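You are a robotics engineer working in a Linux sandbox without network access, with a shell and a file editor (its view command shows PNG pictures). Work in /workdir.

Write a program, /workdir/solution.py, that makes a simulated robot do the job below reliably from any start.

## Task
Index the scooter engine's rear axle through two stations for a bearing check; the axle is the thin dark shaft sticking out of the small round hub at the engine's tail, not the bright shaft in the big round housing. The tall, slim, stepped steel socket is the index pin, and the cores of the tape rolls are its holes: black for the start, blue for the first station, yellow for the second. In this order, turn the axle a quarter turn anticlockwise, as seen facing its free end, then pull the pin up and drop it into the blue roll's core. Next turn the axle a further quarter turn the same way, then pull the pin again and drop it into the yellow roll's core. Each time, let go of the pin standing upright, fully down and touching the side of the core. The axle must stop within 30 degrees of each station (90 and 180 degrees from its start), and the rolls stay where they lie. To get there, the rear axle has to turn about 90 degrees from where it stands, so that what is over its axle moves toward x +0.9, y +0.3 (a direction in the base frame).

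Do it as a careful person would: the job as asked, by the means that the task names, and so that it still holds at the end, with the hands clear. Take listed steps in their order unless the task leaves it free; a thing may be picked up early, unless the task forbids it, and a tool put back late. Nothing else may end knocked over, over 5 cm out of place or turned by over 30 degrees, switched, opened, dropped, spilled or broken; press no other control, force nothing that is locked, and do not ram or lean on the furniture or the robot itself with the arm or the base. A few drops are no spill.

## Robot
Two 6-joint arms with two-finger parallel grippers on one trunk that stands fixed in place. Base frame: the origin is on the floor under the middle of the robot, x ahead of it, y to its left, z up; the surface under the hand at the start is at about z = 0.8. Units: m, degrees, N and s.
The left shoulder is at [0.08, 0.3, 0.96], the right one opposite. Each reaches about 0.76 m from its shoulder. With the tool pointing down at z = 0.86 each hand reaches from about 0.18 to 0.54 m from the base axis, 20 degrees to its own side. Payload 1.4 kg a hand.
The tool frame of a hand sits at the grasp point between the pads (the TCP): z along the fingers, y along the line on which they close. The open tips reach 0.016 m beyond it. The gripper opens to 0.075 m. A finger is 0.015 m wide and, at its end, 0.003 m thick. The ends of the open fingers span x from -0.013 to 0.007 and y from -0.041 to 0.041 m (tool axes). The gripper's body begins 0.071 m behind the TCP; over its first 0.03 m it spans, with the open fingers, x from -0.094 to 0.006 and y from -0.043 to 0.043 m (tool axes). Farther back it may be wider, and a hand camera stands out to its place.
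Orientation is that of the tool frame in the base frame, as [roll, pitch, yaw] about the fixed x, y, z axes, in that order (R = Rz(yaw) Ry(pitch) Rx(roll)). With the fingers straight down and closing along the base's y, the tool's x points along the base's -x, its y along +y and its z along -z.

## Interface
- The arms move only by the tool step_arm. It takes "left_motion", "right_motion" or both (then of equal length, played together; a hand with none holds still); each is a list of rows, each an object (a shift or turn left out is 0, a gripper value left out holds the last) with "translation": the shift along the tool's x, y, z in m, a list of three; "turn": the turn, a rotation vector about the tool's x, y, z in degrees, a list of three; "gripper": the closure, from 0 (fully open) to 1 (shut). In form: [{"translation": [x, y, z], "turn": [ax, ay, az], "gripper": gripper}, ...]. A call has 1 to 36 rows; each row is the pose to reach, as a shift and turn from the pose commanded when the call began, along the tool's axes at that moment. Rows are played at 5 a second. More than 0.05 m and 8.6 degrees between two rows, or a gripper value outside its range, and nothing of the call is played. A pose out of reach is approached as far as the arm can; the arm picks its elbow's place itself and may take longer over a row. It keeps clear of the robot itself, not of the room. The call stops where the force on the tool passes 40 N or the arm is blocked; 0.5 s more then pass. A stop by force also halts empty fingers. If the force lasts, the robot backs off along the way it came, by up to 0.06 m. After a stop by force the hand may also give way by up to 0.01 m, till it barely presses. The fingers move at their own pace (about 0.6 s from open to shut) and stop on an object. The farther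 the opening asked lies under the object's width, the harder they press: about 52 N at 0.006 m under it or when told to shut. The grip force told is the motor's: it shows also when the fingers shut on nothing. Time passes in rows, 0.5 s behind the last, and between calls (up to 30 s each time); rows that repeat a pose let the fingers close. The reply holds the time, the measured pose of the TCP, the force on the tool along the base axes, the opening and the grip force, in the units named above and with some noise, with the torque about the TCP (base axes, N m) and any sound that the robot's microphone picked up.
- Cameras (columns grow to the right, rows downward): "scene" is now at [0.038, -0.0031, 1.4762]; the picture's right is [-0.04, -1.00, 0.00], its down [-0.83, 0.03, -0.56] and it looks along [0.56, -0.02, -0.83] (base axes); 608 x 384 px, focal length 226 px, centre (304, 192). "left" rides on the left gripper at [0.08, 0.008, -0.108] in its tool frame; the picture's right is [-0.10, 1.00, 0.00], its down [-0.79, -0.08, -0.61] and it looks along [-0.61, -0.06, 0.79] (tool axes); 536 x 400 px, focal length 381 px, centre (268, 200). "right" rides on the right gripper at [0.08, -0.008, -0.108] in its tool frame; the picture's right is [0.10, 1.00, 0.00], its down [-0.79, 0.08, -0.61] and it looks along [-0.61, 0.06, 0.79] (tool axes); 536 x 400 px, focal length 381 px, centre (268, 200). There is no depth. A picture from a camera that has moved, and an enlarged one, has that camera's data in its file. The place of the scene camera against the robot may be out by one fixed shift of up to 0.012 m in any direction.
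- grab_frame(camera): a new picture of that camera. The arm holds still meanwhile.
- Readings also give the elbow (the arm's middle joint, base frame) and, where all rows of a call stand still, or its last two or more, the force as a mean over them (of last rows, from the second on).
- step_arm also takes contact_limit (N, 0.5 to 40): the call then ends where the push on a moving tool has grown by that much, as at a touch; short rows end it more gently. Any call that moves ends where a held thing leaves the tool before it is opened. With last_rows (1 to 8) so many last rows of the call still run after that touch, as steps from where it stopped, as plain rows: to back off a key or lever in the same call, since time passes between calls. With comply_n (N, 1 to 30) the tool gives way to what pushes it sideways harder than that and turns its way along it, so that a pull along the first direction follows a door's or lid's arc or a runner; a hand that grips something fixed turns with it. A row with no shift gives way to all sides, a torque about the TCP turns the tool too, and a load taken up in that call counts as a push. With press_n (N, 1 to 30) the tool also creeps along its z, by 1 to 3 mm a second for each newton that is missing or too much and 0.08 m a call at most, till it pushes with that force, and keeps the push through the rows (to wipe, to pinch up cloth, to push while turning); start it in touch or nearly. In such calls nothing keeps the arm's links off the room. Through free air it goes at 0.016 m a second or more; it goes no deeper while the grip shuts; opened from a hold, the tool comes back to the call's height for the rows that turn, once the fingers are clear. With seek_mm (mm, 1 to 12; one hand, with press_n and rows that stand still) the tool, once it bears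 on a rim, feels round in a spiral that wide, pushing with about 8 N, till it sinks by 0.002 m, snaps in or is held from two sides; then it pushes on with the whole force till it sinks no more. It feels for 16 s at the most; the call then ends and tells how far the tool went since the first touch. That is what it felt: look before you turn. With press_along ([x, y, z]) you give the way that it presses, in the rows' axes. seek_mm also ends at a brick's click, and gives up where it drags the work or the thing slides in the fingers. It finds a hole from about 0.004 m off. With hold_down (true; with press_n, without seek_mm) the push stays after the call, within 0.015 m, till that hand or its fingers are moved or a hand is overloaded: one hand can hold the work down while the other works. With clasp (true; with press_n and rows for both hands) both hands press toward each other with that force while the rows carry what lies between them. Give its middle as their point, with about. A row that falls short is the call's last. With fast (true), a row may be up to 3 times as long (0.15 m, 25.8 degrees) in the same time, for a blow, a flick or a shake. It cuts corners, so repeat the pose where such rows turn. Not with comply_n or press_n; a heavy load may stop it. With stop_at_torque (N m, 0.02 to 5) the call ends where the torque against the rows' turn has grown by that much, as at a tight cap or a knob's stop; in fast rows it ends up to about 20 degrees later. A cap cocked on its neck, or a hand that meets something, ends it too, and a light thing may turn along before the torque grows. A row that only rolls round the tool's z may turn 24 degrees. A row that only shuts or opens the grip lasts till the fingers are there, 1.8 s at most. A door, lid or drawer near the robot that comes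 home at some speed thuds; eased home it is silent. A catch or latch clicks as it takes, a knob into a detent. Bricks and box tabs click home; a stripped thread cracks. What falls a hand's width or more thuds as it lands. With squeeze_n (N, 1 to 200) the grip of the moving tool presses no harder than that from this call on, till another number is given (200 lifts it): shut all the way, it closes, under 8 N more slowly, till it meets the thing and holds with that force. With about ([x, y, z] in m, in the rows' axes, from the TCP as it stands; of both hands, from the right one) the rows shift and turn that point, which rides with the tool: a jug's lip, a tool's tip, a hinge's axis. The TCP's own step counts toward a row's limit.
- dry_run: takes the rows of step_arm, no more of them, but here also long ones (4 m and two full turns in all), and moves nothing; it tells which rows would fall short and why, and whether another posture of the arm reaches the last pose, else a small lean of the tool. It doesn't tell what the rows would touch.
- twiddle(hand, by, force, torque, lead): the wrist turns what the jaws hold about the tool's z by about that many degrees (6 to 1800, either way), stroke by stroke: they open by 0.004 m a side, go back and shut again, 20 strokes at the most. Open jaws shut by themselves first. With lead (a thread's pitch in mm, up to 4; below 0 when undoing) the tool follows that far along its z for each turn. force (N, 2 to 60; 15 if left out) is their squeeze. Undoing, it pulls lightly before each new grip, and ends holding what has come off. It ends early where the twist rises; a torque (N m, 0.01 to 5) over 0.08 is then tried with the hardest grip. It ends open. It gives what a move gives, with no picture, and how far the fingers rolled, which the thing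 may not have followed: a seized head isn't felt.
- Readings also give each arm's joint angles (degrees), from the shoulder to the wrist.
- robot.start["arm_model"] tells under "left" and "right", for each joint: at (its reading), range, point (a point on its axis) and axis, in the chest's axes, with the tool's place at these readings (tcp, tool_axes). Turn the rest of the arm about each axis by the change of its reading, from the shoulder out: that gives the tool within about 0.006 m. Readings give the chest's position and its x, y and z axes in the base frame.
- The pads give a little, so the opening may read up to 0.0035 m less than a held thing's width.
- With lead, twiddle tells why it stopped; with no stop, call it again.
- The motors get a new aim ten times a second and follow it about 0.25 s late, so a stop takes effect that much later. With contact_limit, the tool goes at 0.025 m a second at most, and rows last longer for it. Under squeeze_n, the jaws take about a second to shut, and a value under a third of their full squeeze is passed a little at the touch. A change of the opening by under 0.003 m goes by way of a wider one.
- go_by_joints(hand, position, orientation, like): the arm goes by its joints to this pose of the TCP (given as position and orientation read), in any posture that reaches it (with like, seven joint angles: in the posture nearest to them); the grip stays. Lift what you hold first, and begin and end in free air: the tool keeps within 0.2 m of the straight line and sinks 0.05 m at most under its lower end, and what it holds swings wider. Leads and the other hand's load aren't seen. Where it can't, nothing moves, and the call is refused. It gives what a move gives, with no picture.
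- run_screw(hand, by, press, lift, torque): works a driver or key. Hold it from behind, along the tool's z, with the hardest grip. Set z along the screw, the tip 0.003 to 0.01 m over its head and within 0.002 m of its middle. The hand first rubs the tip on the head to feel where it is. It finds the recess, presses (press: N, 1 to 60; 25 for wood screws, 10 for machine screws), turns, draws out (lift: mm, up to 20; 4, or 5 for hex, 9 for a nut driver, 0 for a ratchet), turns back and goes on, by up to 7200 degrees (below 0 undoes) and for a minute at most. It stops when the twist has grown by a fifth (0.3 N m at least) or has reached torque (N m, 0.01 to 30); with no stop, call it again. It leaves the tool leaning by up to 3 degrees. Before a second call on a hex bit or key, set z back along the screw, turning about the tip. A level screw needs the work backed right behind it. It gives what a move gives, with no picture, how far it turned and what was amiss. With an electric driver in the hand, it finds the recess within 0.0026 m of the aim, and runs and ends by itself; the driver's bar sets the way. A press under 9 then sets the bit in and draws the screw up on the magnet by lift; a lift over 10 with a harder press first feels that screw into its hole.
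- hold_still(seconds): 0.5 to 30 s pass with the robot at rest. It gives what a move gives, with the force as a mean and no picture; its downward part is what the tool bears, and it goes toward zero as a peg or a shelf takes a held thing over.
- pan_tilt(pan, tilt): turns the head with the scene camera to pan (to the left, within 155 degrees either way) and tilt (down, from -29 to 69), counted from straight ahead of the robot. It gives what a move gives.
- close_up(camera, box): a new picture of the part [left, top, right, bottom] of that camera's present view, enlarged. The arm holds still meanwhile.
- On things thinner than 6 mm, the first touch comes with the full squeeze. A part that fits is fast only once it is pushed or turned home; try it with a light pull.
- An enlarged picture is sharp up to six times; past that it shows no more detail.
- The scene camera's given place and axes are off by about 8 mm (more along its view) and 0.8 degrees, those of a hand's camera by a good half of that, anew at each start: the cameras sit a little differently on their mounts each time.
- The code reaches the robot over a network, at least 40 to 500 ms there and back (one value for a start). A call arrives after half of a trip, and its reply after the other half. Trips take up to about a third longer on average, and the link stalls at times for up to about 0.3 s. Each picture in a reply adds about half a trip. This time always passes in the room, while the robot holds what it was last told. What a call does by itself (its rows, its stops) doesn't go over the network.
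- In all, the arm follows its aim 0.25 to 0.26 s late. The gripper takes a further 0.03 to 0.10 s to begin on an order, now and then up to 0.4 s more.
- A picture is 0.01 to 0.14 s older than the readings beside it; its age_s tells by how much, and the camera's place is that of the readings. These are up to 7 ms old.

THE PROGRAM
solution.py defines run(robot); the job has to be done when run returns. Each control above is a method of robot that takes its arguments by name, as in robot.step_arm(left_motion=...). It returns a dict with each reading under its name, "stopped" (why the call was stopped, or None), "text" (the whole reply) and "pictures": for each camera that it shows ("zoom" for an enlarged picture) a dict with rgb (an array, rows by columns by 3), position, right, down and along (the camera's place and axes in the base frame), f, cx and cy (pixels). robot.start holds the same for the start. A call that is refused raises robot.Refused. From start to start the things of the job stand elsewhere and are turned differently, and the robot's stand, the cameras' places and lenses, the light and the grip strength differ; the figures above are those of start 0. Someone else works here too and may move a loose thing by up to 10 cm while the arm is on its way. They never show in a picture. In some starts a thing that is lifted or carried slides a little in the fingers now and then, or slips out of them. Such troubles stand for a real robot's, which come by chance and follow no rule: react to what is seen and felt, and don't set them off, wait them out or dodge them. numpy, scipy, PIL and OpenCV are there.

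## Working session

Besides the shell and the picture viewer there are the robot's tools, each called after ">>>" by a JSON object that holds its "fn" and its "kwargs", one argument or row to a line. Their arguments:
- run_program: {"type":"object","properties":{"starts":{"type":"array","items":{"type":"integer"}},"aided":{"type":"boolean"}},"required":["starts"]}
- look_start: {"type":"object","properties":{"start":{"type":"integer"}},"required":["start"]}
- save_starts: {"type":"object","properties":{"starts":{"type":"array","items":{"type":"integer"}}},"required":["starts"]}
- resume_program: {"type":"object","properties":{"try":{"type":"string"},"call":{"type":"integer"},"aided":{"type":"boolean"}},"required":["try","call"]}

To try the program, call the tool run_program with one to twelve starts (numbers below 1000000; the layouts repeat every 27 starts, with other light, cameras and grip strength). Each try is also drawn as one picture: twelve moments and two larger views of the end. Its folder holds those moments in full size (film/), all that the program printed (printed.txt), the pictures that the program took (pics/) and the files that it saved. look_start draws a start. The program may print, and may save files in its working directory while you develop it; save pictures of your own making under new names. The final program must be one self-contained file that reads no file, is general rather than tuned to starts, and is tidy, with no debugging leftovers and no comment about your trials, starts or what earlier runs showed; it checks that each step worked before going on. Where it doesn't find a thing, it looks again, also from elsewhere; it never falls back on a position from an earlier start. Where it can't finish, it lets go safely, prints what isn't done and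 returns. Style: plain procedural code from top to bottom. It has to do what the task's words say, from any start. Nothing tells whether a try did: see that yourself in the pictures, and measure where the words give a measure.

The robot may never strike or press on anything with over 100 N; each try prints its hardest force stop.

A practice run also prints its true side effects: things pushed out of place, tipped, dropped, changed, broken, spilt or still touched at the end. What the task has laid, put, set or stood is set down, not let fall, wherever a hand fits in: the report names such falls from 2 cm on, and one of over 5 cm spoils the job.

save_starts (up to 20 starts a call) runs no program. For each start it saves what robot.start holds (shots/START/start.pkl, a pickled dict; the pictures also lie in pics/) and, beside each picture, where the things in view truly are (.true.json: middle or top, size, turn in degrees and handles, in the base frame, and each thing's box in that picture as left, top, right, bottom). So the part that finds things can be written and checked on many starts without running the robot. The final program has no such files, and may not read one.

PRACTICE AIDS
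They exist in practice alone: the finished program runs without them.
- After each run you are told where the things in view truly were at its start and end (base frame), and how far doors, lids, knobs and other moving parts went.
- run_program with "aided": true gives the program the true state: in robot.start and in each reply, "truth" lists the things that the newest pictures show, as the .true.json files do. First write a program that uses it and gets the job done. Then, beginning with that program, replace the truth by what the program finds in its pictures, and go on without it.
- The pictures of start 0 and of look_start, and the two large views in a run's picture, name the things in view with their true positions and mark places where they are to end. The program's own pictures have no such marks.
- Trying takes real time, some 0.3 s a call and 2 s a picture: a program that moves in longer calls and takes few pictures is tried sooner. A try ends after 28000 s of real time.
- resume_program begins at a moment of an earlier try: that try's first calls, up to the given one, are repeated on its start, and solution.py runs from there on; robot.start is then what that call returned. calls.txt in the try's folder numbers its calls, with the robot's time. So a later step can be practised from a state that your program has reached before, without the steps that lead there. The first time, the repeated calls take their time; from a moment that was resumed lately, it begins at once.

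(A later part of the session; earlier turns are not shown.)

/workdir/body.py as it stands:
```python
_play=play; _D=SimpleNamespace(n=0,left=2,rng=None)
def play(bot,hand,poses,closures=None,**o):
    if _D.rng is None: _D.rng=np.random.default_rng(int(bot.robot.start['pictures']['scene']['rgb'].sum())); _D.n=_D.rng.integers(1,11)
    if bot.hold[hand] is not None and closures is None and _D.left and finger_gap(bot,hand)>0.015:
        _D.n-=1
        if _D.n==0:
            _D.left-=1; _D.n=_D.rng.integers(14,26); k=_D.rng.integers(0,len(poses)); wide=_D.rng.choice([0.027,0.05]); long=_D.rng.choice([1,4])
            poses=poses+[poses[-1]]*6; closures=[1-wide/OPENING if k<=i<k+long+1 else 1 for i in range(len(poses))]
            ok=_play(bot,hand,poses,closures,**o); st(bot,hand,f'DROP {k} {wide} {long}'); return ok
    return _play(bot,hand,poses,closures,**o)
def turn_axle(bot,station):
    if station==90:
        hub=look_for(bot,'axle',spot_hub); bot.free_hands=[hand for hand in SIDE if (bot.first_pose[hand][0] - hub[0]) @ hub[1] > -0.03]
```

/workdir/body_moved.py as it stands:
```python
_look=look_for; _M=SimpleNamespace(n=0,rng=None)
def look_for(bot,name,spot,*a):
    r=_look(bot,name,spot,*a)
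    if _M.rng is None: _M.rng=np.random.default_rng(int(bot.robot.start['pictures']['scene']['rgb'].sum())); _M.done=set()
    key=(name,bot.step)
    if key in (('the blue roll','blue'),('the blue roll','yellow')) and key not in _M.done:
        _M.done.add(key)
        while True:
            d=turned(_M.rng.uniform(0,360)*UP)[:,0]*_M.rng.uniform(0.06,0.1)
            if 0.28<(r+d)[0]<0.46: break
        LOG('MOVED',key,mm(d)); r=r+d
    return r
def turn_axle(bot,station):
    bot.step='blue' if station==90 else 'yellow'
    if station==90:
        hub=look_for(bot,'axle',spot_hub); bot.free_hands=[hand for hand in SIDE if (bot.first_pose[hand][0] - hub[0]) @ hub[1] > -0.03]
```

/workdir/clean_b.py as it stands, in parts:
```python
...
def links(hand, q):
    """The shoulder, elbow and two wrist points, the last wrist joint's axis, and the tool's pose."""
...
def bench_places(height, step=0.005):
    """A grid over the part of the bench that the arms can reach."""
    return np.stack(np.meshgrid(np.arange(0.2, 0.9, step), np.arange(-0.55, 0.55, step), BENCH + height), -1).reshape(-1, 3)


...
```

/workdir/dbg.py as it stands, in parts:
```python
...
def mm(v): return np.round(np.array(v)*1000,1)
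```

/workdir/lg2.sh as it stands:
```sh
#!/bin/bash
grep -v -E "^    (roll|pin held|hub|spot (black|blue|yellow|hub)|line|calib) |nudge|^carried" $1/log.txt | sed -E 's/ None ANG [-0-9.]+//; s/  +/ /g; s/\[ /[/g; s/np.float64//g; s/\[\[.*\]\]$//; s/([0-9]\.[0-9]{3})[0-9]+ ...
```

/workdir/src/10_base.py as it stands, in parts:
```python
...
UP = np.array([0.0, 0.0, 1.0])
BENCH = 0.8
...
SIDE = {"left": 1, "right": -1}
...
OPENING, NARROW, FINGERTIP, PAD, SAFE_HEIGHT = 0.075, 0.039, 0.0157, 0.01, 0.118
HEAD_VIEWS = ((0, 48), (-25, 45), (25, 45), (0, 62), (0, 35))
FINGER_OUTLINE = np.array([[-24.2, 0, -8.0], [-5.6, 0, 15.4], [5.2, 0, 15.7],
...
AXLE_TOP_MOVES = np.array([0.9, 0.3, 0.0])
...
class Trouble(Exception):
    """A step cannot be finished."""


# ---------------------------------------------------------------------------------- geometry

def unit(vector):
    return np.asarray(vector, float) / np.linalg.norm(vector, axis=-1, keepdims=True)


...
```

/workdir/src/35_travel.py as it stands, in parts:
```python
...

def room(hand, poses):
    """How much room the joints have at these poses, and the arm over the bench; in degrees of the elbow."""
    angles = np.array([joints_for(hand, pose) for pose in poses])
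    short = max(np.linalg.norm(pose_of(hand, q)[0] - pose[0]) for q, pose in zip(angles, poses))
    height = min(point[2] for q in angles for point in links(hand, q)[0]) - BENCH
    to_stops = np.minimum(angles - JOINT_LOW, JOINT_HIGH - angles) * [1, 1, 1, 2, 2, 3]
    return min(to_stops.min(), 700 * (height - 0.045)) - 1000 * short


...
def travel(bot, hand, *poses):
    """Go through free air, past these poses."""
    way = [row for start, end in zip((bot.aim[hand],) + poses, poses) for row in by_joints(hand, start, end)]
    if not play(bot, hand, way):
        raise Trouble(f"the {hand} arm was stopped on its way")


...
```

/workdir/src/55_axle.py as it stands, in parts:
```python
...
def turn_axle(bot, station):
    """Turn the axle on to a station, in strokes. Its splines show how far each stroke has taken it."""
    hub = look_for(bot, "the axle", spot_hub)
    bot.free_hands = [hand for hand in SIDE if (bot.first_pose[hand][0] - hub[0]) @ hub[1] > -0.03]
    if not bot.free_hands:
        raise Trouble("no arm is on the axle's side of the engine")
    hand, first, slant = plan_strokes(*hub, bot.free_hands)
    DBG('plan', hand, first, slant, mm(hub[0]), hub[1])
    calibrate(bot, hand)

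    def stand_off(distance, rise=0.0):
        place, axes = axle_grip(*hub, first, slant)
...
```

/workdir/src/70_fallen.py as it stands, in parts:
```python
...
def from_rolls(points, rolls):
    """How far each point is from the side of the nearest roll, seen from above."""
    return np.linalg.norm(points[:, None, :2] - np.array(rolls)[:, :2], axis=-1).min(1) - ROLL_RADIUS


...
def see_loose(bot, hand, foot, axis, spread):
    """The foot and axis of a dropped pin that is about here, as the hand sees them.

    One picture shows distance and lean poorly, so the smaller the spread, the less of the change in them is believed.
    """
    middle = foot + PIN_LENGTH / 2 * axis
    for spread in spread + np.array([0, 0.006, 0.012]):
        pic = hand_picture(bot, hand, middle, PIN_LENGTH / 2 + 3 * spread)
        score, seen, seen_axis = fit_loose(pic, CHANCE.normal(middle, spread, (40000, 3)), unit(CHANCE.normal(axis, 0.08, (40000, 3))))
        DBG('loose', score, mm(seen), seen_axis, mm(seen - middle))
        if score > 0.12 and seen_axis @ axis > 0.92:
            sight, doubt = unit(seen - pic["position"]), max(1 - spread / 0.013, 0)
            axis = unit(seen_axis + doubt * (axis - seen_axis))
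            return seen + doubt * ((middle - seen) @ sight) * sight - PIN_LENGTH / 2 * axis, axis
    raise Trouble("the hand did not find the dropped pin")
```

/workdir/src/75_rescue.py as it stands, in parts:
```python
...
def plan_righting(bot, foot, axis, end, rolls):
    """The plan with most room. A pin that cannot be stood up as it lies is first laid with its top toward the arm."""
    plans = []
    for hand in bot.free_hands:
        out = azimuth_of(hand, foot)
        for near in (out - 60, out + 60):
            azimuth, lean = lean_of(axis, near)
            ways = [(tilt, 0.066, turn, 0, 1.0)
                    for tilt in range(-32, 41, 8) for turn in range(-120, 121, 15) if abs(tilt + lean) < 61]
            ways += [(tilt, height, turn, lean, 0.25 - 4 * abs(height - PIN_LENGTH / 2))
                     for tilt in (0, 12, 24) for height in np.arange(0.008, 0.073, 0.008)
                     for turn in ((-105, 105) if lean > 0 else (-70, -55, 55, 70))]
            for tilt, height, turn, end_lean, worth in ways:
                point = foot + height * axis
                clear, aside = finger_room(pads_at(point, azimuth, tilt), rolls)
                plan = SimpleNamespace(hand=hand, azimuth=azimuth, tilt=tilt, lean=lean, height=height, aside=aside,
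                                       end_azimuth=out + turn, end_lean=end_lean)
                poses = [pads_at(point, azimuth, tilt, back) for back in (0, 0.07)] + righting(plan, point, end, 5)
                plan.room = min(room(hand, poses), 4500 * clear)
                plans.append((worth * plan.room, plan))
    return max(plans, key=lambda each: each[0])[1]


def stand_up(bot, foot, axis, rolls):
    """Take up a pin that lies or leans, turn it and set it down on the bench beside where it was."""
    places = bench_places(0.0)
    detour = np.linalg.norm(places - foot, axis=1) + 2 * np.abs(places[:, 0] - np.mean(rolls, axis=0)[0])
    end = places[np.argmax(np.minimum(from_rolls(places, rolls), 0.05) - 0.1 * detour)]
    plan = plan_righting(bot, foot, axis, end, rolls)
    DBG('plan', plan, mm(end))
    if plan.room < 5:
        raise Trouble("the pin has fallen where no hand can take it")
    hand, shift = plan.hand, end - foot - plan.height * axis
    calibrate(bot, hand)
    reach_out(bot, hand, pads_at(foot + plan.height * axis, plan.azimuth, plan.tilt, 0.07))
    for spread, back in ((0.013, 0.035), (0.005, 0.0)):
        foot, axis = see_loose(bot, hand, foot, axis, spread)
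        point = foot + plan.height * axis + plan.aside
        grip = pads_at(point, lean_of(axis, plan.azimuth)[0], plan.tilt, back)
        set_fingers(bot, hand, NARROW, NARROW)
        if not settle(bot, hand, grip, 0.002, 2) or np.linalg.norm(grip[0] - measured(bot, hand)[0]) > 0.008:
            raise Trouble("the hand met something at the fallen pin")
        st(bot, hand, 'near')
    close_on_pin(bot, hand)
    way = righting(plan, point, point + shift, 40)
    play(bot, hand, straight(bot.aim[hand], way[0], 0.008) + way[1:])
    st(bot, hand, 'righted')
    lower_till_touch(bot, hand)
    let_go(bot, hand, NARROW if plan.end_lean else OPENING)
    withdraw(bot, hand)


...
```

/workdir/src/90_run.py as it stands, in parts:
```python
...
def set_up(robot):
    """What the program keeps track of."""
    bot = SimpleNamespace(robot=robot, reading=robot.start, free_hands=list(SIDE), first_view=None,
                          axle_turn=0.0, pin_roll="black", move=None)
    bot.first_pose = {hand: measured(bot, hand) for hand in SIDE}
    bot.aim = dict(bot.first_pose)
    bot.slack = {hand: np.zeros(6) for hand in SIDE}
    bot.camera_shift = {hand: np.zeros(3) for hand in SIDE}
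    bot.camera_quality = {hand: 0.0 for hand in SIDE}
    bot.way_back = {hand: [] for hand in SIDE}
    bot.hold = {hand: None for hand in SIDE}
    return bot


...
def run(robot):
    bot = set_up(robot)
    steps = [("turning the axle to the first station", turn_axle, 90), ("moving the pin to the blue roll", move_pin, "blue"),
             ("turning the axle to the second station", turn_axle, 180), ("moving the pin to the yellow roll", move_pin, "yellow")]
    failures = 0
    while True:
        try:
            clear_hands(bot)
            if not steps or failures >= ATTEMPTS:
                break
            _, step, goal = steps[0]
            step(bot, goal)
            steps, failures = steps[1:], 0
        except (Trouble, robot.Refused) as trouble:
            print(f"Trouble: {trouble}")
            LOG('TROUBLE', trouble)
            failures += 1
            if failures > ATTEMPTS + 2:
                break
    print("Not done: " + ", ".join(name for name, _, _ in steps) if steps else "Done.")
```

View /workdir/runs/037_start2/film.png

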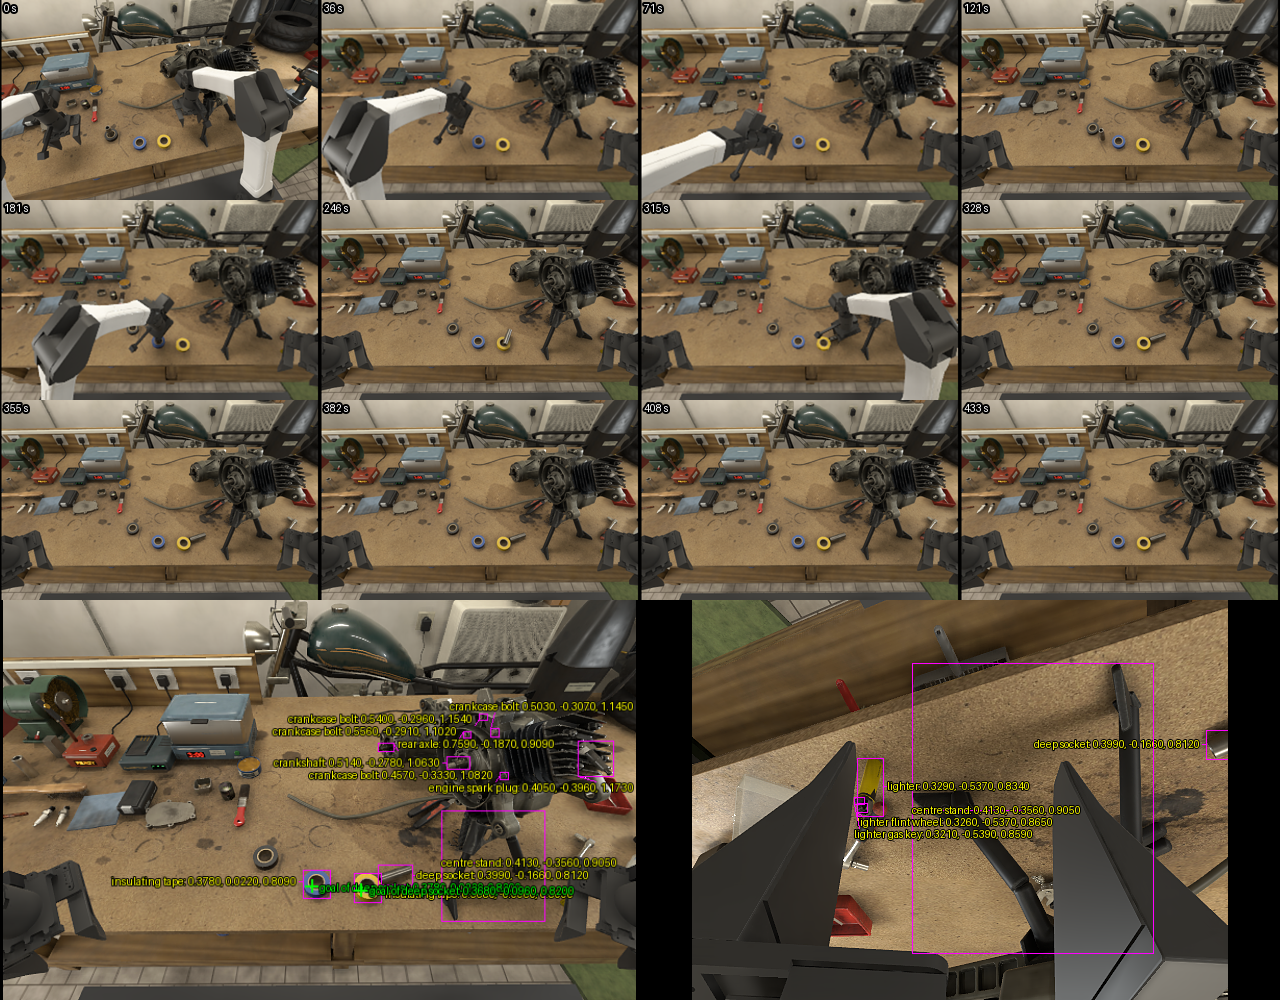

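```bash
cd /workdir && python3 - <<'E'
def sub(p,a,b):
    s=open(p).read(); assert s.count(a)==1,(p,a); open(p,'w').write(s.replace(a,b))
sub('src/10_base.py','''    """A step cannot be finished."""
''','''    """A step cannot be finished."""


class Blocked(Trouble):
    """An arm met something on a way that should have been free."""
''')
sub('src/10_base.py','''HEAD_VIEWS =''','''CAMERA_PLACE = np.array([0.08, 0.0, -0.108])
HEAD_VIEWS =''')
sub('src/35_travel.py','raise Trouble(f"the {hand} arm was stopped on its way")','raise Blocked(f"the {hand} arm was stopped on its way")')
sub('src/35_travel.py','''def room(hand, poses):
    """How much room the joints have at these poses, and the arm over the bench; in degrees of the elbow."""
''','''def room(hand, poses, hub=None):
    """How much room the joints have at these poses, and the arm over the bench; in degrees of the elbow.

    With a hub, the arm and its camera must also keep off the engine, which lies behind the plane of the hub's face.
    """
''')
sub('src/35_travel.py','''    height = min(point[2] for q in angles for point in links(hand, q)[0]) - BENCH
''','''    points = np.concatenate([links(hand, q)[0] for q in angles])
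    clear = points[:, 2].min() - BENCH
    if hub is not None:
        cameras = np.array([place + axes @ CAMERA_PLACE for place, axes in poses])
        clear = min(clear, ((np.r_[points, cameras] - hub[0]) @ hub[1]).min())
''')
sub('src/35_travel.py','700 * (height - 0.045)','700 * (clear - 0.045)')
sub('src/55_axle.py','''    hub = look_for(bot, "the axle", spot_hub)
''','''    hub = bot.hub = look_for(bot, "the axle", spot_hub)
''')
sub('src/75_rescue.py','min(room(hand, poses), 4500 * clear)','min(room(hand, poses, bot.hub), 4500 * clear)')
sub('src/75_rescue.py','''    end = places[np.argmax(np.minimum(from_rolls(places, rolls), 0.05) - 0.1 * detour)]
''','''    space = np.minimum(from_rolls(places, rolls), (places - bot.hub[0]) @ bot.hub[1] - 0.19)
    end = places[np.argmax(np.minimum(space, 0.05) - 0.1 * detour)]
''')
sub('src/70_fallen.py','if score > 0.12 and seen_axis @ axis > 0.92:','if score > 0.085 and seen_axis @ axis > 0.92 and abs(seen[2] - middle[2]) < 0.02:')
sub('src/90_run.py','free_hands=list(SIDE), first_view=None,','hub=None, free_hands=list(SIDE), first_view=None,')
sub('src/90_run.py','            failures += 1\n','            failures += 3 if isinstance(trouble, Blocked) else 1\n')
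for p in ('body_drop.py','body_moved.py','body_pinonly.py'):
    s=open(p).read(); open(p,'w').write(s.replace("hub=look_for(","hub=bot.hub=look_for("))
E
cp body_drop.py body.py && ./build.sh && cat > t52.py <<'E'
from dev import *
axis=unit(np.cross(UP,AXLE_TOP_MOVES))
bot=SimpleNamespace(free_hands=['left','right'],hub=(np.array([0.758,-0.187,0.909])-0.015*axis,axis))
rolls=list(np.array([[458.5,138.9,819],[385,10,819],[372,-110,819]])/1000)
for foot,a in (([.3935,-.150,.815],[0.3076,-0.9515,0]),([.361,-.118,.834],[0.9196,-0.3928,0]),([.408,.092,.817],[-0.855,0.518,0])):
    foot=np.array(foot); a=unit(a); places=bench_places(0.0)
    detour=np.linalg.norm(places-foot,axis=1)+2*np.abs(places[:,0]-np.mean(rolls,axis=0)[0])
    space=np.minimum(from_rolls(places,rolls),(places-bot.hub[0])@bot.hub[1]-0.19)
    end=places[np.argmax(np.minimum(space,0.05)-0.1*detour)]
    t=time.process_time(); print(mm(end),str(plan_righting(bot,foot,a,end,rolls)).replace('np.float64',''),time.process_time()-t)
E
python3 t52.py
```

```text
[435. -55. 800.] namespace(hand='right', azimuth=(-72.08506753339016), tilt=12, lean=(90.0), height=(0.04), aside=array([0., 0., 0.]), end_azimuth=(129.217029149841), end_lean=(90.0), room=(39.856488314329646)) 0.9800177720000001
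[435. -55. 800.] namespace(hand='right', azimuth=(-23.12937457332862), tilt=12, lean=(90.0), height=(0.04), aside=array([0., 0., 0.]), end_azimuth=(136.15930450834438), end_lean=(90.0), room=(36.546911826492455)) 1.156968126
[395.  90. 800.] namespace(hand='left', azimuth=(-31.209490912776545), tilt=32, lean=(-90.0), height=0.066, aside=array([0., 0., 0.]), end_azimuth=(89.13319054886293), end_lean=0, room=(24.24518364728596)) 1.340918115
```

>>> {"fn": "run_program", "kwargs": {
  "starts": [2,14,17,20,23,26],
  "aided": true
}}

```text
start 2: the program ran to its end; ended at 411 s after 296 calls; force stops 0; side effects: none; picture: runs/038_start2/film.png
truly, at the start (base frame, m): rear axle middle [0.758, -0.187, 0.909], turned to 0.0 degrees (shut 0.0, open 360.0); deep socket middle [0.45, 0.15, 0.84], turned -90.0 degrees; insulating tape middle [0.378, 0.02, 0.809], turned -2.0 degrees; insulating tape middle [0.361, -0.092, 0.809], turned 110.0 degrees; centre stand middle [0.412, -0.356, 0.905], turned to -0.0 degrees (shut 85.0, open 0.0); insulating tape middle [0.45, 0.15, 0.809], turned -90.0 degrees; long string of old sealant middle [0.504, -0.353, 0.802]; short string of old sealant middle [0.511, -0.348, 0.802]; grey hose middle [0.584, -0.108, 0.844]; water pump pliers middle [0.631, -0.334, 0.809], turned -90.0 degrees; grease brush middle [0.63, 0.24, 0.808], turned 2.0 degrees; gearbox cover middle [0.597, 0.439, 0.807], turned -86.0 degrees; pliers handle middle [0.628, -0.318, 0.81], turned to -0.0 degrees (shut -3.0, open 28.0); piston middle [0.67, 0.29, 0.823], turned -70.0 degrees; crankcase bolt middle [0.502, -0.307, 1.145], turned -161.0 degrees; scooter engine middle [0.631, -0.376, 1.034], turned -161.0 degrees
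truly, at the end (base frame, m): rear axle middle [0.758, -0.187, 0.909], turned to 0.0 degrees (shut 0.0, open 360.0); deep socket middle [0.362, -0.097, 0.84], turned -21.0 degrees; insulating tape middle [0.374, 0.023, 0.809], turned -1.0 degrees; insulating tape middle [0.364, -0.102, 0.809], turned 111.0 degrees; centre stand middle [0.412, -0.356, 0.905], turned to -0.0 degrees (shut 85.0, open 0.0); lighter flint wheel middle [0.326, -0.537, 0.865], turned to -0.0 degrees (shut 0.0, open 360.0); lighter gas key middle [0.321, -0.539, 0.859], slid to -0.0 (shut 0.0, open 0.003); engine spark plug middle [0.404, -0.396, 1.173], turned to 0.0 degrees (shut 0.0, open 360.0); crankcase bolt middle [0.456, -0.333, 1.082], turned -161.0 degrees; lighter middle [0.329, -0.537, 0.834], turned -165.0 degrees; crankshaft middle [0.514, -0.278, 1.063], turned to 0.0 degrees (shut 0.0, open 360.0); crankcase bolt middle [0.502, -0.307, 1.145], turned -161.0 degrees; crankcase bolt middle [0.539, -0.296, 1.154], turned -161.0 degrees; crankcase bolt middle [0.555, -0.291, 1.102], turned -161.0 degrees; crankcase bolt middle [0.535, -0.332, 1.182], turned -161.0 degrees; insulating tape middle [0.447, 0.151, 0.809], turned -89.0 degrees
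truly, parts that move: rear axle turns from 0 (shut) to 360 (open) degrees: 0 at the start, 0 to 0 on the way, 0 at the end; centre stand turns from 85 (shut) to 0 (open) degrees: -0 at the start, -0 to -0 on the way, -0 at the end; pliers handle turns from -3 (shut) to 28 (open) degrees: -0 at the start, -0 to -0 on the way, -0 at the end; engine spark plug turns from 0 (shut) to 360 (open) degrees: 0 at the start, 0 to 0 on the way, 0 at the end; crankshaft turns from 0 (shut) to 360 (open) degrees: 0 at the start, 0 to 0 on the way, 0 at the end; clear box lid turns from 0 (shut) to 170 (open) degrees: 69 at the start, 69 to 69 on the way, 69 at the end; lighter flint wheel turns from 0 (shut) to 360 (open) degrees: -0 at the start, -0 to -0 on the way, -0 at the end; lighter gas key slides from 0 (shut) to 3 (open) mm: -0 at the start, -0 to -0 on the way, -0 at the end
Trouble: the pin has slipped out of the fingers
Trouble: the pin has slipped out of the fingers
Done.

start 14: the program ran to its end; ended at 324 s after 258 calls; force stops 0; side effects: none; picture: runs/038_start14/film.png
truly, at the start (base frame, m): rear axle middle [0.708, -0.137, 0.909], turned to 0.0 degrees (shut 0.0, open 360.0); deep socket middle [0.4, 0.2, 0.84], turned -90.0 degrees; insulating tape middle [0.343, 0.106, 0.809], turned -162.0 degrees; insulating tape middle [0.39, -0.057, 0.809], turned -94.0 degrees; lighter flint wheel middle [0.276, -0.487, 0.865], turned to -0.0 degrees (shut 0.0, open 360.0); lighter gas key middle [0.271, -0.489, 0.859], slid to -0.0 (shut 0.0, open 0.003); lighter middle [0.279, -0.487, 0.834], turned -165.0 degrees; engine spark plug middle [0.354, -0.346, 1.173], turned to 0.0 degrees (shut 0.0, open 360.0); centre stand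 middle [0.362, -0.306, 0.905], turned to -0.0 degrees (shut 85.0, open 0.0); crankcase bolt middle [0.406, -0.283, 1.082], turned -161.0 degrees; insulating tape middle [0.4, 0.2, 0.809], turned -90.0 degrees; clear box lid middle [0.331, -0.653, 0.854], turned to 69.0 degrees (shut 0.0, open 170.0); ratchet middle [0.388, -0.572, 0.811], turned 129.0 degrees; crankcase bolt middle [0.452, -0.257, 1.145], turned -161.0 degrees; clear plastic box middle [0.313, -0.67, 0.811], turned 132.0 degrees; crankshaft middle [0.464, -0.228, 1.063], turned to 0.0 degrees (shut 0.0, open 360.0)
truly, at the end (base frame, m): rear axle middle [0.708, -0.137, 0.909], turned to 0.0 degrees (shut 0.0, open 360.0); deep socket middle [0.39, -0.057, 0.84], turned -82.0 degrees; insulating tape middle [0.338, 0.108, 0.809], turned -162.0 degrees; insulating tape middle [0.386, -0.061, 0.809], turned -94.0 degrees; lighter flint wheel middle [0.276, -0.487, 0.865], turned to -0.0 degrees (shut 0.0, open 360.0); lighter gas key middle [0.271, -0.489, 0.859], slid to -0.0 (shut 0.0, open 0.003); centre stand middle [0.362, -0.306, 0.905], turned to -0.0 degrees (shut 85.0, open 0.0); lighter middle [0.279, -0.487, 0.834], turned -165.0 degrees; engine spark plug middle [0.354, -0.346, 1.173], turned to 0.0 degrees (shut 0.0, open 360.0); crankshaft middle [0.464, -0.228, 1.063], turned to 0.0 degrees (shut 0.0, open 360.0); crankcase bolt middle [0.452, -0.257, 1.145], turned -161.0 degrees; insulating tape middle [0.395, 0.201, 0.809], turned -90.0 degrees; long string of old sealant middle [0.454, -0.303, 0.802]; ratchet middle [0.388, -0.572, 0.811], turned 129.0 degrees; clear box lid middle [0.331, -0.653, 0.854], turned to 69.0 degrees (shut 0.0, open 170.0); short string of old sealant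 middle [0.461, -0.298, 0.802]
truly, parts that move: rear axle turns from 0 (shut) to 360 (open) degrees: 0 at the start, 0 to 0 on the way, 0 at the end; lighter flint wheel turns from 0 (shut) to 360 (open) degrees: -0 at the start, -0 to -0 on the way, -0 at the end; lighter gas key slides from 0 (shut) to 3 (open) mm: -0 at the start, -0 to -0 on the way, -0 at the end; engine spark plug turns from 0 (shut) to 360 (open) degrees: 0 at the start, 0 to 0 on the way, 0 at the end; centre stand turns from 85 (shut) to 0 (open) degrees: -0 at the start, -0 to -0 on the way, -0 at the end; clear box lid turns from 0 (shut) to 170 (open) degrees: 69 at the start, 69 to 69 on the way, 69 at the end; crankshaft turns from 0 (shut) to 360 (open) degrees: 0 at the start, 0 to 0 on the way, 0 at the end; ratchet reversing lever turns from -25 (shut) to 25 (open) degrees: 25 at the start, 25 to 25 on the way, 25 at the end
Trouble: the pin has slipped out of the fingers
Done.

start 17: the program ran to its end; ended at 361 s after 223 calls; force stops 0; side effects: deep socket was dropped, not set down; picture: runs/038_start17/film.png
truly, at the start (base frame, m): rear axle middle [0.758, -0.187, 0.909], turned to 0.0 degrees (shut 0.0, open 360.0); deep socket middle [0.45, 0.15, 0.84], turned -90.0 degrees; insulating tape middle [0.327, 0.044, 0.809], turned -149.0 degrees; insulating tape middle [0.362, -0.061, 0.809], turned 10.0 degrees; centre stand middle [0.412, -0.356, 0.905], turned to -0.0 degrees (shut 85.0, open 0.0); insulating tape middle [0.45, 0.15, 0.809], turned -90.0 degrees; long string of old sealant middle [0.504, -0.353, 0.802]; short string of old sealant middle [0.511, -0.348, 0.802]; grey hose middle [0.584, -0.108, 0.844]; grease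 brush middle [0.63, 0.24, 0.808], turned 2.0 degrees; water pump pliers middle [0.631, -0.334, 0.809], turned -90.0 degrees; gearbox cover middle [0.597, 0.439, 0.807], turned -86.0 degrees; pliers handle middle [0.628, -0.318, 0.81], turned to -0.0 degrees (shut -3.0, open 28.0); piston middle [0.67, 0.29, 0.823], turned -70.0 degrees; crankcase bolt middle [0.502, -0.307, 1.145], turned -161.0 degrees; scooter engine middle [0.631, -0.376, 1.034], turned -161.0 degrees
truly, at the end (base frame, m): rear axle middle [0.758, -0.187, 0.909], turned to 0.0 degrees (shut 0.0, open 360.0); deep socket middle [0.124, 0.139, 0.058], turned -99.0 degrees; insulating tape middle [0.322, 0.048, 0.809], turned -151.0 degrees; insulating tape middle [0.362, -0.061, 0.809], turned 10.0 degrees; centre stand middle [0.412, -0.356, 0.905], turned to -0.0 degrees (shut 85.0, open 0.0); lighter flint wheel middle [0.326, -0.537, 0.865], turned to -0.0 degrees (shut 0.0, open 360.0); lighter gas key middle [0.321, -0.539, 0.859], slid to -0.0 (shut 0.0, open 0.003); engine spark plug middle [0.404, -0.396, 1.173], turned to 0.0 degrees (shut 0.0, open 360.0); crankcase bolt middle [0.456, -0.333, 1.082], turned -161.0 degrees; lighter middle [0.329, -0.537, 0.834], turned -165.0 degrees; crankshaft middle [0.514, -0.278, 1.063], turned to 0.0 degrees (shut 0.0, open 360.0); crankcase bolt middle [0.502, -0.307, 1.145], turned -161.0 degrees; long string of old sealant middle [0.504, -0.353, 0.802]; crankcase bolt middle [0.535, -0.332, 1.182], turned -161.0 degrees; short string of old sealant middle [0.511, -0.348, 0.802]; insulating tape middle [0.448, 0.151, 0.809], turned -90.0 degrees
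truly, parts that move: rear axle turns from 0 (shut) to 360 (open) degrees: 0 at the start, 0 to 0 on the way, 0 at the end; centre stand turns from 85 (shut) to 0 (open) degrees: -0 at the start, -0 to -0 on the way, -0 at the end; pliers handle turns from -3 (shut) to 28 (open) degrees: -0 at the start, -0 to -0 on the way, -0 at the end; engine spark plug turns from 0 (shut) to 360 (open) degrees: 0 at the start, 0 to 0 on the way, 0 at the end; crankshaft turns from 0 (shut) to 360 (open) degrees: 0 at the start, 0 to 0 on the way, 0 at the end; clear box lid turns from 0 (shut) to 170 (open) degrees: 69 at the start, 69 to 69 on the way, 69 at the end; lighter flint wheel turns from 0 (shut) to 360 (open) degrees: -0 at the start, -0 to -0 on the way, -0 at the end; lighter gas key slides from 0 (shut) to 3 (open) mm: -0 at the start, -0 to -0 on the way, -0 at the end
Trouble: the pin does not stand in the blue roll
Trouble: the hand did not find the dropped pin
Trouble: the pin was not found
Trouble: the pin was not found
Trouble: the pin was not found
Not done: moving the pin to the blue roll, turning the axle to the second station, moving the pin to the yellow roll

start 20: the program ran to its end; ended at 192 s after 154 calls; force stops 0; side effects: none; picture: runs/038_start20/film.png
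truly, at the start (base frame, m): rear axle middle [0.708, -0.087, 0.909], turned to 0.0 degrees (shut 0.0, open 360.0); deep socket middle [0.4, 0.25, 0.84], turned -90.0 degrees; insulating tape middle [0.303, 0.118, 0.809], turned -55.0 degrees; insulating tape middle [0.423, -0.002, 0.809], turned 50.0 degrees; lighter flint wheel middle [0.276, -0.437, 0.865], turned to -0.0 degrees (shut 0.0, open 360.0); lighter gas key middle [0.271, -0.439, 0.859], slid to -0.0 (shut 0.0, open 0.003); lighter middle [0.279, -0.437, 0.834], turned -165.0 degrees; clear box lid middle [0.331, -0.603, 0.854], turned to 69.0 degrees (shut 0.0, open 170.0); insulating tape middle [0.4, 0.25, 0.809], turned -90.0 degrees; engine spark plug middle [0.354, -0.296, 1.173], turned to 0.0 degrees (shut 0.0, open 360.0); ratchet middle [0.388, -0.522, 0.811], turned 129.0 degrees; centre stand middle [0.362, -0.256, 0.905], turned to -0.0 degrees (shut 85.0, open 0.0); clear plastic box middle [0.313, -0.62, 0.811], turned 132.0 degrees; crankcase bolt middle [0.406, -0.233, 1.082], turned -161.0 degrees; ratchet socket middle [0.447, -0.565, 0.811], turned to 0.0 degrees (shut 0.0, open 360.0); impact driver middle [0.391, -0.75, 0.928], turned 103.0 degrees
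truly, at the end (base frame, m): rear axle middle [0.708, -0.087, 0.909], turned to 0.0 degrees (shut 0.0, open 360.0); deep socket middle [0.427, -0.001, 0.84], turned -116.0 degrees; insulating tape middle [0.298, 0.115, 0.809], turned -51.0 degrees; insulating tape middle [0.423, -0.005, 0.809], turned 51.0 degrees; lighter flint wheel middle [0.276, -0.437, 0.865], turned to -0.0 degrees (shut 0.0, open 360.0); lighter gas key middle [0.271, -0.439, 0.859], slid to -0.0 (shut 0.0, open 0.003); lighter middle [0.279, -0.437, 0.834], turned -165.0 degrees; centre stand middle [0.362, -0.256, 0.905], turned to -0.0 degrees (shut 85.0, open 0.0); engine spark plug middle [0.354, -0.296, 1.173], turned to 0.0 degrees (shut 0.0, open 360.0); insulating tape middle [0.398, 0.249, 0.809], turned -90.0 degrees; clear box lid middle [0.331, -0.603, 0.854], turned to 69.0 degrees (shut 0.0, open 170.0); ratchet middle [0.388, -0.522, 0.811], turned 129.0 degrees; crankcase bolt middle [0.452, -0.207, 1.145], turned -161.0 degrees; crankshaft middle [0.464, -0.178, 1.063], turned to 0.0 degrees (shut 0.0, open 360.0); clear plastic box middle [0.313, -0.62, 0.811], turned 132.0 degrees; long string of old sealant middle [0.454, -0.253, 0.802]
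truly, parts that move: rear axle turns from 0 (shut) to 360 (open) degrees: 0 at the start, 0 to 0 on the way, 0 at the end; lighter flint wheel turns from 0 (shut) to 360 (open) degrees: -0 at the start, -0 to -0 on the way, -0 at the end; lighter gas key slides from 0 (shut) to 3 (open) mm: -0 at the start, -0 to -0 on the way, -0 at the end; clear box lid turns from 0 (shut) to 170 (open) degrees: 69 at the start, 69 to 69 on the way, 69 at the end; engine spark plug turns from 0 (shut) to 360 (open) degrees: 0 at the start, 0 to 0 on the way, 0 at the end; centre stand turns from 85 (shut) to 0 (open) degrees: -0 at the start, -0 to -0 on the way, -0 at the end; ratchet socket turns from 0 (shut) to 360 (open) degrees: 0 at the start, 0 to 0 on the way, 0 at the end; crankshaft turns from 0 (shut) to 360 (open) degrees: 0 at the start, 0 to 0 on the way, 0 at the end
Trouble: the pin has slid too far in the fingers
Done.

start 23: the program ran to its end; ended at 157 s after 121 calls; force stops 0; side effects: none; picture: runs/038_start23/film.png
truly, at the start (base frame, m): rear axle middle [0.708, -0.187, 0.909], turned to 0.0 degrees (shut 0.0, open 360.0); deep socket middle [0.4, 0.15, 0.84], turned -90.0 degrees; insulating tape middle [0.365, 0.033, 0.809], turned -157.0 degrees; insulating tape middle [0.311, -0.1, 0.809], turned 114.0 degrees; centre stand middle [0.362, -0.356, 0.905], turned to -0.0 degrees (shut 85.0, open 0.0); insulating tape middle [0.4, 0.15, 0.809], turned -90.0 degrees; short string of old sealant middle [0.461, -0.348, 0.802]; long string of old sealant middle [0.454, -0.353, 0.802]; grey hose middle [0.534, -0.108, 0.844]; grease brush middle [0.58, 0.24, 0.808], turned 2.0 degrees; water pump pliers middle [0.581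, -0.334, 0.809], turned -90.0 degrees; gearbox cover middle [0.547, 0.439, 0.807], turned -86.0 degrees; pliers handle middle [0.578, -0.318, 0.81], turned to -0.0 degrees (shut -3.0, open 28.0); piston middle [0.62, 0.29, 0.823], turned -70.0 degrees; scooter engine middle [0.581, -0.376, 1.034], turned -161.0 degrees; carburettor float bowl middle [0.65, 0.37, 0.813], turned -78.0 degrees
truly, at the end (base frame, m): rear axle middle [0.708, -0.187, 0.909], turned to 0.0 degrees (shut 0.0, open 360.0); deep socket middle [0.312, -0.097, 0.84], turned -124.0 degrees; insulating tape middle [0.365, 0.039, 0.809], turned -156.0 degrees; insulating tape middle [0.308, -0.101, 0.809], turned 112.0 degrees; centre stand middle [0.362, -0.356, 0.905], turned to -0.0 degrees (shut 85.0, open 0.0); crankcase bolt middle [0.406, -0.333, 1.082], turned -161.0 degrees; engine spark plug middle [0.354, -0.396, 1.173], turned to 0.0 degrees (shut 0.0, open 360.0); lighter middle [0.279, -0.537, 0.834], turned -165.0 degrees; crankshaft middle [0.464, -0.278, 1.063], turned to -0.1 degrees (shut 0.0, open 360.0); crankcase bolt middle [0.452, -0.307, 1.145], turned -161.0 degrees; long string of old sealant middle [0.454, -0.353, 0.802]; crankcase bolt middle [0.485, -0.332, 1.182], turned -161.0 degrees; insulating tape middle [0.397, 0.152, 0.809], turned -90.0 degrees; ratchet middle [0.388, -0.622, 0.811], turned 129.0 degrees; scooter engine middle [0.581, -0.376, 1.034], turned -161.0 degrees; clear box lid middle [0.331, -0.703, 0.854], turned to 69.0 degrees (shut 0.0, open 170.0)
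truly, parts that move: rear axle turns from 0 (shut) to 360 (open) degrees: 0 at the start, 0 to 0 on the way, 0 at the end; centre stand turns from 85 (shut) to 0 (open) degrees: -0 at the start, -0 to -0 on the way, -0 at the end; pliers handle turns from -3 (shut) to 28 (open) degrees: -0 at the start, -0 to -0 on the way, -0 at the end; engine spark plug turns from 0 (shut) to 360 (open) degrees: 0 at the start, 0 to 0 on the way, 0 at the end; clear box lid turns from 0 (shut) to 170 (open) degrees: 69 at the start, 69 to 69 on the way, 69 at the end; crankshaft turns from 0 (shut) to 360 (open) degrees: -0.1 at the start, -0.1 to -0.1 on the way, -0.1 at the end
Done.

start 26: the simulator could not run this start; take another
```

```bash
cd /workdir && grep -n -B6 -A75 "^DROP" runs/038_start17/log.txt | sed 's/np.float64//g' | cut -c1-230 | head -130
```

```text
15-    pin standing 0 0.642 [454.1 144.2 802.8] [-2.5  1.5]
16-stands   t 26.7 FOOT [ 0.6  0.1 -0. ] lean [0. 0.] rim 0.6
17-closed   t 30.1 None ANG 0.0 off [ 3.  -1.2  3.8] [0.  0.7 0.1] F [2.3, -1.4, 0.8] gap 0.0232 60.0 [0.45, 0.15, 0.84] 0 [[0.327, 0.044], [0.362, -0.061], [0.45, 0.15]]
18-    roll black 0.576 0.691 [451.  143.  822.4] [-2.6  1.6] tape [-0.65 -0.57 -0.44] black
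19-    pin held 0.678 0.0 [452.1 144.3 841.4] [-2.6  1.3]
20-held     t 32.9 FOOT [ 1.6  1.4 38. ] lean [ 0.03 -0.22] rim 2.1 hold [ 9.  -0.4 41.9] [-19.3  -0. ]
21:DROP 2 0.027 4 t 36.2 None ANG 0.0 off [1.7 2.2 2.6] [-0.3  0.6 -0.2] F [2.4, 0.2, -0.1] gap 0.0224 60.0 [0.438, 0.133, 0.86] 3 [[0.327, 0.044], [0.362, -0.061], [0.448, 0.151]]
22-carried  t 36.2 None ANG 0.0 off [1.7 2.2 2.6] [-0.3  0.6 -0.2] F [2.4, 0.2, -0.1] gap 0.0224 60.0 [0.438, 0.133, 0.86] 3 [[0.327, 0.044], [0.362, -0.061], [0.448, 0.151]]
23-    pin held 0.321 -16.5 [432.4 127.2 829.2] [-3.7  1.7]
24-carried  t 40.5 None ANG 0.0 off [4.4 1.5 4.7] [ 0.1  1.2 -0.2] F [-0.5, 0.1, -2.0] gap 0.022 60.1 [0.412, 0.116, 0.872] 3 [[0.327, 0.044], [0.362, -0.061], [0.448, 0.151]]
25-    pin held 0.315 0.3 [405.5 111.3 842.2] [-2.7  1.7]
26-carried  t 42.3 None ANG 0.0 off [5.1 1.  4.1] [ 0.1  1.5 -0.2] F [5.5, -2.2, -1.2] gap 0.022 60.3 [0.388, 0.101, 0.871] 4 [[0.327, 0.044], [0.362, -0.061], [0.448, 0.151]]
27-    pin held 0.324 -0.3 [381.   95.8 841.4] [-2.3  1.5]
28-carried  t 44.1 None ANG 0.0 off [4.7 1.4 5.2] [-0.1  1.4 -0.1] F [4.1, -3.0, -1.7] gap 0.022 59.6 [0.368, 0.085, 0.87] 4 [[0.327, 0.044], [0.362, -0.061], [0.448, 0.151]]
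29-    pin held 0.335 0.0 [360.6  79.5 840.7] [-2.7  1.4]
30-carried  t 46.0 None ANG 0.0 off [4.4 0.8 4.7] [ 0.   1.4 -0.4] F [5.4, -4.3, 0.0] gap 0.022 59.7 [0.344, 0.068, 0.871] 4 [[0.327, 0.044], [0.362, -0.061], [0.448, 0.151]]
31-    pin held 0.26 -0.3 [335.9  62.1 842. ] [-2.5  1.8]
32-carried  t 47.8 None ANG 0.0 off [4.2 0.2 4.4] [ 0.1  1.5 -0.3] F [2.4, -0.5, -2.2] gap 0.022 59.7 [0.323, 0.053, 0.872] 4 [[0.327, 0.044], [0.362, -0.061], [0.448, 0.151]]
33-    pin held 0.248 0.3 [314.1  47.2 842.3] [-2.5  1.5]
34-    roll blue 0.605 0.713 [326.7  30.2 824. ] [-1.8  2.9] tape [-0.47 -0.12  0.51] blue
35-    roll blue 0.599 0.691 [328.   31.5 822.9] [-1.6  2.7] tape [-0.64 -0.34  0.3 ] blue
36-    pin held 0.255 1.5 [326.8  34.1 842.7] [-2.3  2.8]
37-held     t 50.2 FOOT [-1.7  0.7 38.9] lean [-0.6  -0.46] rim 1.9 hold [13.9  1.2 56.1] [-19.3   0. ]
38-    roll blue 0.61 0.721 [327.5  31.8 823. ] [-1.4  2.7] tape [-0.64 -0.41  0.22] blue
39-    pin held 0.226 -35.7 [329.   31.3 798.2] [-1.3  2.7]
40-held     t 51.8 FOOT [ 0.1  1.  -5.8] lean [0.07 0.18] rim 1.1 hold [25.9  2.4 89.7] [-19.3   0. ]
41-down     t 51.8 None ANG 0.0 off [ 8.1 -1.   0.4] [-0.2  1.1 -0. ] F [-2.2, 2.2, -2.3] gap 0.022 60.3 [0.333, 0.037, 0.862] 3 [[0.327, 0.044], [0.362, -0.061], [0.448, 0.151]]
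42-open     t 56.5 None ANG 0.0 off [ 0.1 -0.3 -0. ] [-0.   0.1 -0. ] F [-0.1, -0.1, -1.1] gap 0.0745 0.1 [0.124, 0.139, 0.058] 90 [[0.322, 0.048], [0.362, -0.061], [0.448, 0.151]]
43-    roll blue 0.742 0.89 [322.   35.2 822.7] [-1.6  2.7] tape [-0.85 -0.43  0.24] blue
44-    pin standing 0 0.108 [326.1  34.5 803.8] [-1.6  2.7]
45-TROUBLE the pin does not stand in the blue roll
46-    spot black [0.72  0.395 0.819] 0.258 [0.56 0.78 0.89]
47-    spot black [0.46  0.165 0.819] 0.816 [0.15 0.73 1.21]
48-    spot blue [0.33  0.06  0.819] 0.822 [0.85 0.12 1.25]
49-    spot yellow [ 0.375 -0.05   0.819] 0.748 [1.32 1.21 0.09]
50-    spot pin 
51-       [459.5 165.4 819. ] 0.034 [447.6 161.5 841.8] [-0.18  0.24  0.95] 
52-       [330.9  60.  819. ] 0.083 [316.6  57.7 841.4] [-0.41  0.07  0.91] 
53-       [371.  -50.2 819. ] 0.067 [355.2 -48.4 841.1] [-0.4   0.23  0.89] 
54-       [490.  175.  812.1] 0.081 [441.5 155.2 838.3] [-0.65 -0.06  0.76] 
55-       [330.   65.  812.1] 0.085 [316.8  56.3 840.7] [-0.5   0.06  0.86] 
56-       [435.  170.  812.1] 0.085 [441.1 155.6 838.2] [-0.65 -0.06  0.76]
57-    spot pin 
58-       [459.5 165.4 819. ] 0.045 [446.  163.9 841.6] [-0.31  0.22  0.93] 
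59-       [330.9  60.  819. ] 0.091 [319.   57.7 841.6] [-0.35  0.14  0.93] 
60-       [371.  -50.2 819. ] 0.063 [363.4 -45.1 841.8] [-0.2   0.21  0.96] 
61-       [490.  175.  812.1] 0.111 [445.2 152.4 838.1] [-0.65 -0.11  0.75] 
62-       [345.   55.  812.1] 0.142 [318.7  53.2 840.1] [-0.54  0.02  0.84] 
63-       [435.  150.  812.1] 0.107 [444.9 152.3 838.4] [-0.64 -0.11  0.76] 
64-       [295.   65.  812.1] 0.138 [318.8  52.9 839.8] [-0.57  0.02  0.82]
65-    found [340.5  52.2 806.6] [-0.5445  0.0234  0.8384] [[459.5 165.4 819. ]
66- [330.9  60.  819. ]
67- [371.  -50.2 819. ]]
68-found    t 82.8 None ANG 0.0 off [-0.5  0.4 -0.2] [-0.1 -0.   0.3] F [-0.1, -0.3, -0.3] gap 0.0745 0.0 [0.124, 0.139, 0.058] 90 [[0.322, 0.048], [0.362, -0.061], [0.448, 0.151]]
69-    plan namespace(hand='left', azimuth=(-2.462412813098666), tilt=32, lean=(-33.026378558482186), height=0.066, aside=array([0., 0., 0.]), end_azimuth=(-131.45697009884472), end_lean=0, room=(44.840967468361974)) [385. 120. 80
70-    loose 0.182 [331.5  28.4 813.1] [-0.6612  0.3967  0.6367] [ 12.8 -24.7 -27. ]
71-    loose 0.171 [330.5  33.2 814.4] [-0.7507 -0.0449  0.6591] [ 11.7 -20.  -25.8]
72-    loose 0.191 [332.4  28.2 811.7] [-0.6611  0.3937  0.6387] [ 13.7 -25.  -28.4]
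73-TROUBLE the hand did not find the dropped pin
74-    spot black [0.72  0.39  0.819] 0.242 [0.51 0.82 0.98]
75-    spot black [0.46  0.165 0.819] 0.818 [0.16 0.75 1.23]
76-    spot blue [0.33  0.06  0.819] 0.821 [0.81 0.12 1.25]
77-    spot yellow [ 0.375 -0.05   0.819] 0.739 [1.3  1.2  0.09]
78-    spot pin 
79-       [458.9 165.8 819. ] 0.040 [446.  162.2 841.2] [-0.43  0.09  0.9 ] 
80-       [330.5  60.5 819. ] 0.072 [316.1  58.3 841.2] [-0.43  0.1   0.9 ] 
81-       [370.6 -50.3 819. ] 0.043 [362.9 -44.  841.4] [-0.19  0.37  0.91] 
82-       [490.  175.  812.1] 0.084 [441.  155.3 838.4] [-0.64 -0.07  0.76] 
83-       [330.   65.  812.1] 0.086 [316.   58.4 841.3] [-0.42  0.1   0.9 ] 
84-       [435.  170.  812.1] 0.086 [441.5 155.2 838.1] [-0.66 -0.05  0.75]
85-    spot pin 
86-       [458.9 165.8 819. ] 0.063 [446.  164.4 841.7] [-0.21  0.28  0.93] 
87-       [330.5  60.5 819. ] 0.080 [319.3  60.3 841.6] [-0.32  0.22  0.92] 
88-       [370.6 -50.3 819. ] 0.078 [361.4 -57.3 841.6] [-0.26 -0.28  0.93] 
89-       [490.  175.  812.1] 0.110 [443.9 152.8 837.5] [-0.67 -0.12  0.73] 
90-       [345.   55.  812.1] 0.129 [319.9  52.2 840.3] [-0.53  0.01  0.85] 
91-       [435.  150.  812.1] 0.106 [443.3 153.5 837.2] [-0.68 -0.11  0.72] 
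92-       [295.   65.  812.1] 0.137 [319.   52.8 840.4] [-0.52 -0.    0.85]
93-    spot pin 
94-       [458.9 165.8 819. ] 0.032 [461.3 166.5 841.1] [0.03 0.1  0.99] 
95-       [330.5  60.5 819. ] 0.099 [321.3  61.2 841.4] [-0.36  0.2   0.91] 
96-       [370.6 -50.3 819. ] 0.106 [360.  -45.8 841.1] [-0.31  0.33  0.89] 
```

```bash
cd /workdir && cat t44.py; python3 - <<'E'
import glob,re,numpy as np
S=[];R={}
for f in glob.glob('/workdir/runs/0[23]*/log.txt'):
    L=open(f).read()
    v=[(float(a),float(b)) for a,b in re.findall(r'pin held (\S+) (\S+)',L)]
    if not v: continue
    drop='DROP' in L
    if not drop and int(f.split('/')[3][:3])>=23:
        S+=[a for a,b in v]
        if min(b for a,b in v)<-5 or min(a for a,b in v)<0.35: print(f[14:-8],[(round(a,2),b) for a,b in v if b<-3 or a<0.35])
print(len(S),np.percentile(S,[0,0.5,1,2,5,10,50]).round(2))
E
ls runs/038_start17/pics | grep png | tr '\n' ' ' | cut -c1-900
```

```text
from dev import *
run=sys.argv[1]; lo,hi,step=[int(x) for x in sys.argv[2:5]]
fs=[f for f in sorted(glob.glob(f'runs/{run}/pics/*.png')) if json.load(open(f[:-4]+'.json'))['position'][2]<1.3]
print(len(fs)); ims=[]
for f in fs[lo:hi:step]:
    p=load(f); im=cv2.resize((255*(p['rgb']/255.)**0.8).astype(np.uint8),(268,200),interpolation=cv2.INTER_AREA)
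    cv2.putText(im,os.path.basename(f)[:3],(2,14),0,0.5,(255,255,0),1); ims.append(im)
sheet(ims,6)
033_start133 [(0.52, -17.1)]
033_start129 [(0.51, -35.1)]
033_start124 [(0.62, -14.7)]
034_start130 [(0.75, -13.8)]
034_start131 [(0.33, -0.3)]
026_start113 [(0.33, 1.2)]
034_start124 [(0.34, 0.6)]
035_start131 [(0.35, 0.0)]
526 [0.33 0.34 0.35 0.36 0.4  0.44 0.59]
000_left.png 000_right.png 000_scene.png 006_scene.png 007_zoom.png 008_scene.png 009_zoom.png 010_scene.png 011_zoom.png 014_left.png 016_zoom.png 020_zoom.png 022_zoom.png 027_zoom.png 030_zoom.png 034_zoom.png 037_zoom.png 039_zoom.png 041_zoom.png 044_zoom.png 045_left.png 047_zoom.png 049_zoom.png 053_zoom.png 057_scene.png 058_zoom.png 059_zoom.png 060_scene.png 061_zoom.png 062_scene.png 063_zoom.png 064_scene.png 065_zoom.png 066_zoom.png 067_zoom.png 069_zoom.png 070_zoom.png 071_zoom.png 074_scene.png 075_zoom.png 076_zoom.png 078_zoom.png 079_zoom.png 080_zoom.png 081_zoom.png 083_zoom.png 086_zoom.png 087_zoom.png 088_zoom.png 092_scene.png 093_zoom.png 094_zoom.png 095_scene.png 096_zoom.png 097_scene.png 098_zoom.png 099_scene.png 100_zoom.png 101_zoom.png 102_zoom.png 103_zoom.png 105_zoom.png 106_zoom.png 108_scene.png 109_zoom.png 110_zoom.png 111_zoom.png 112_zoom.png 1
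```

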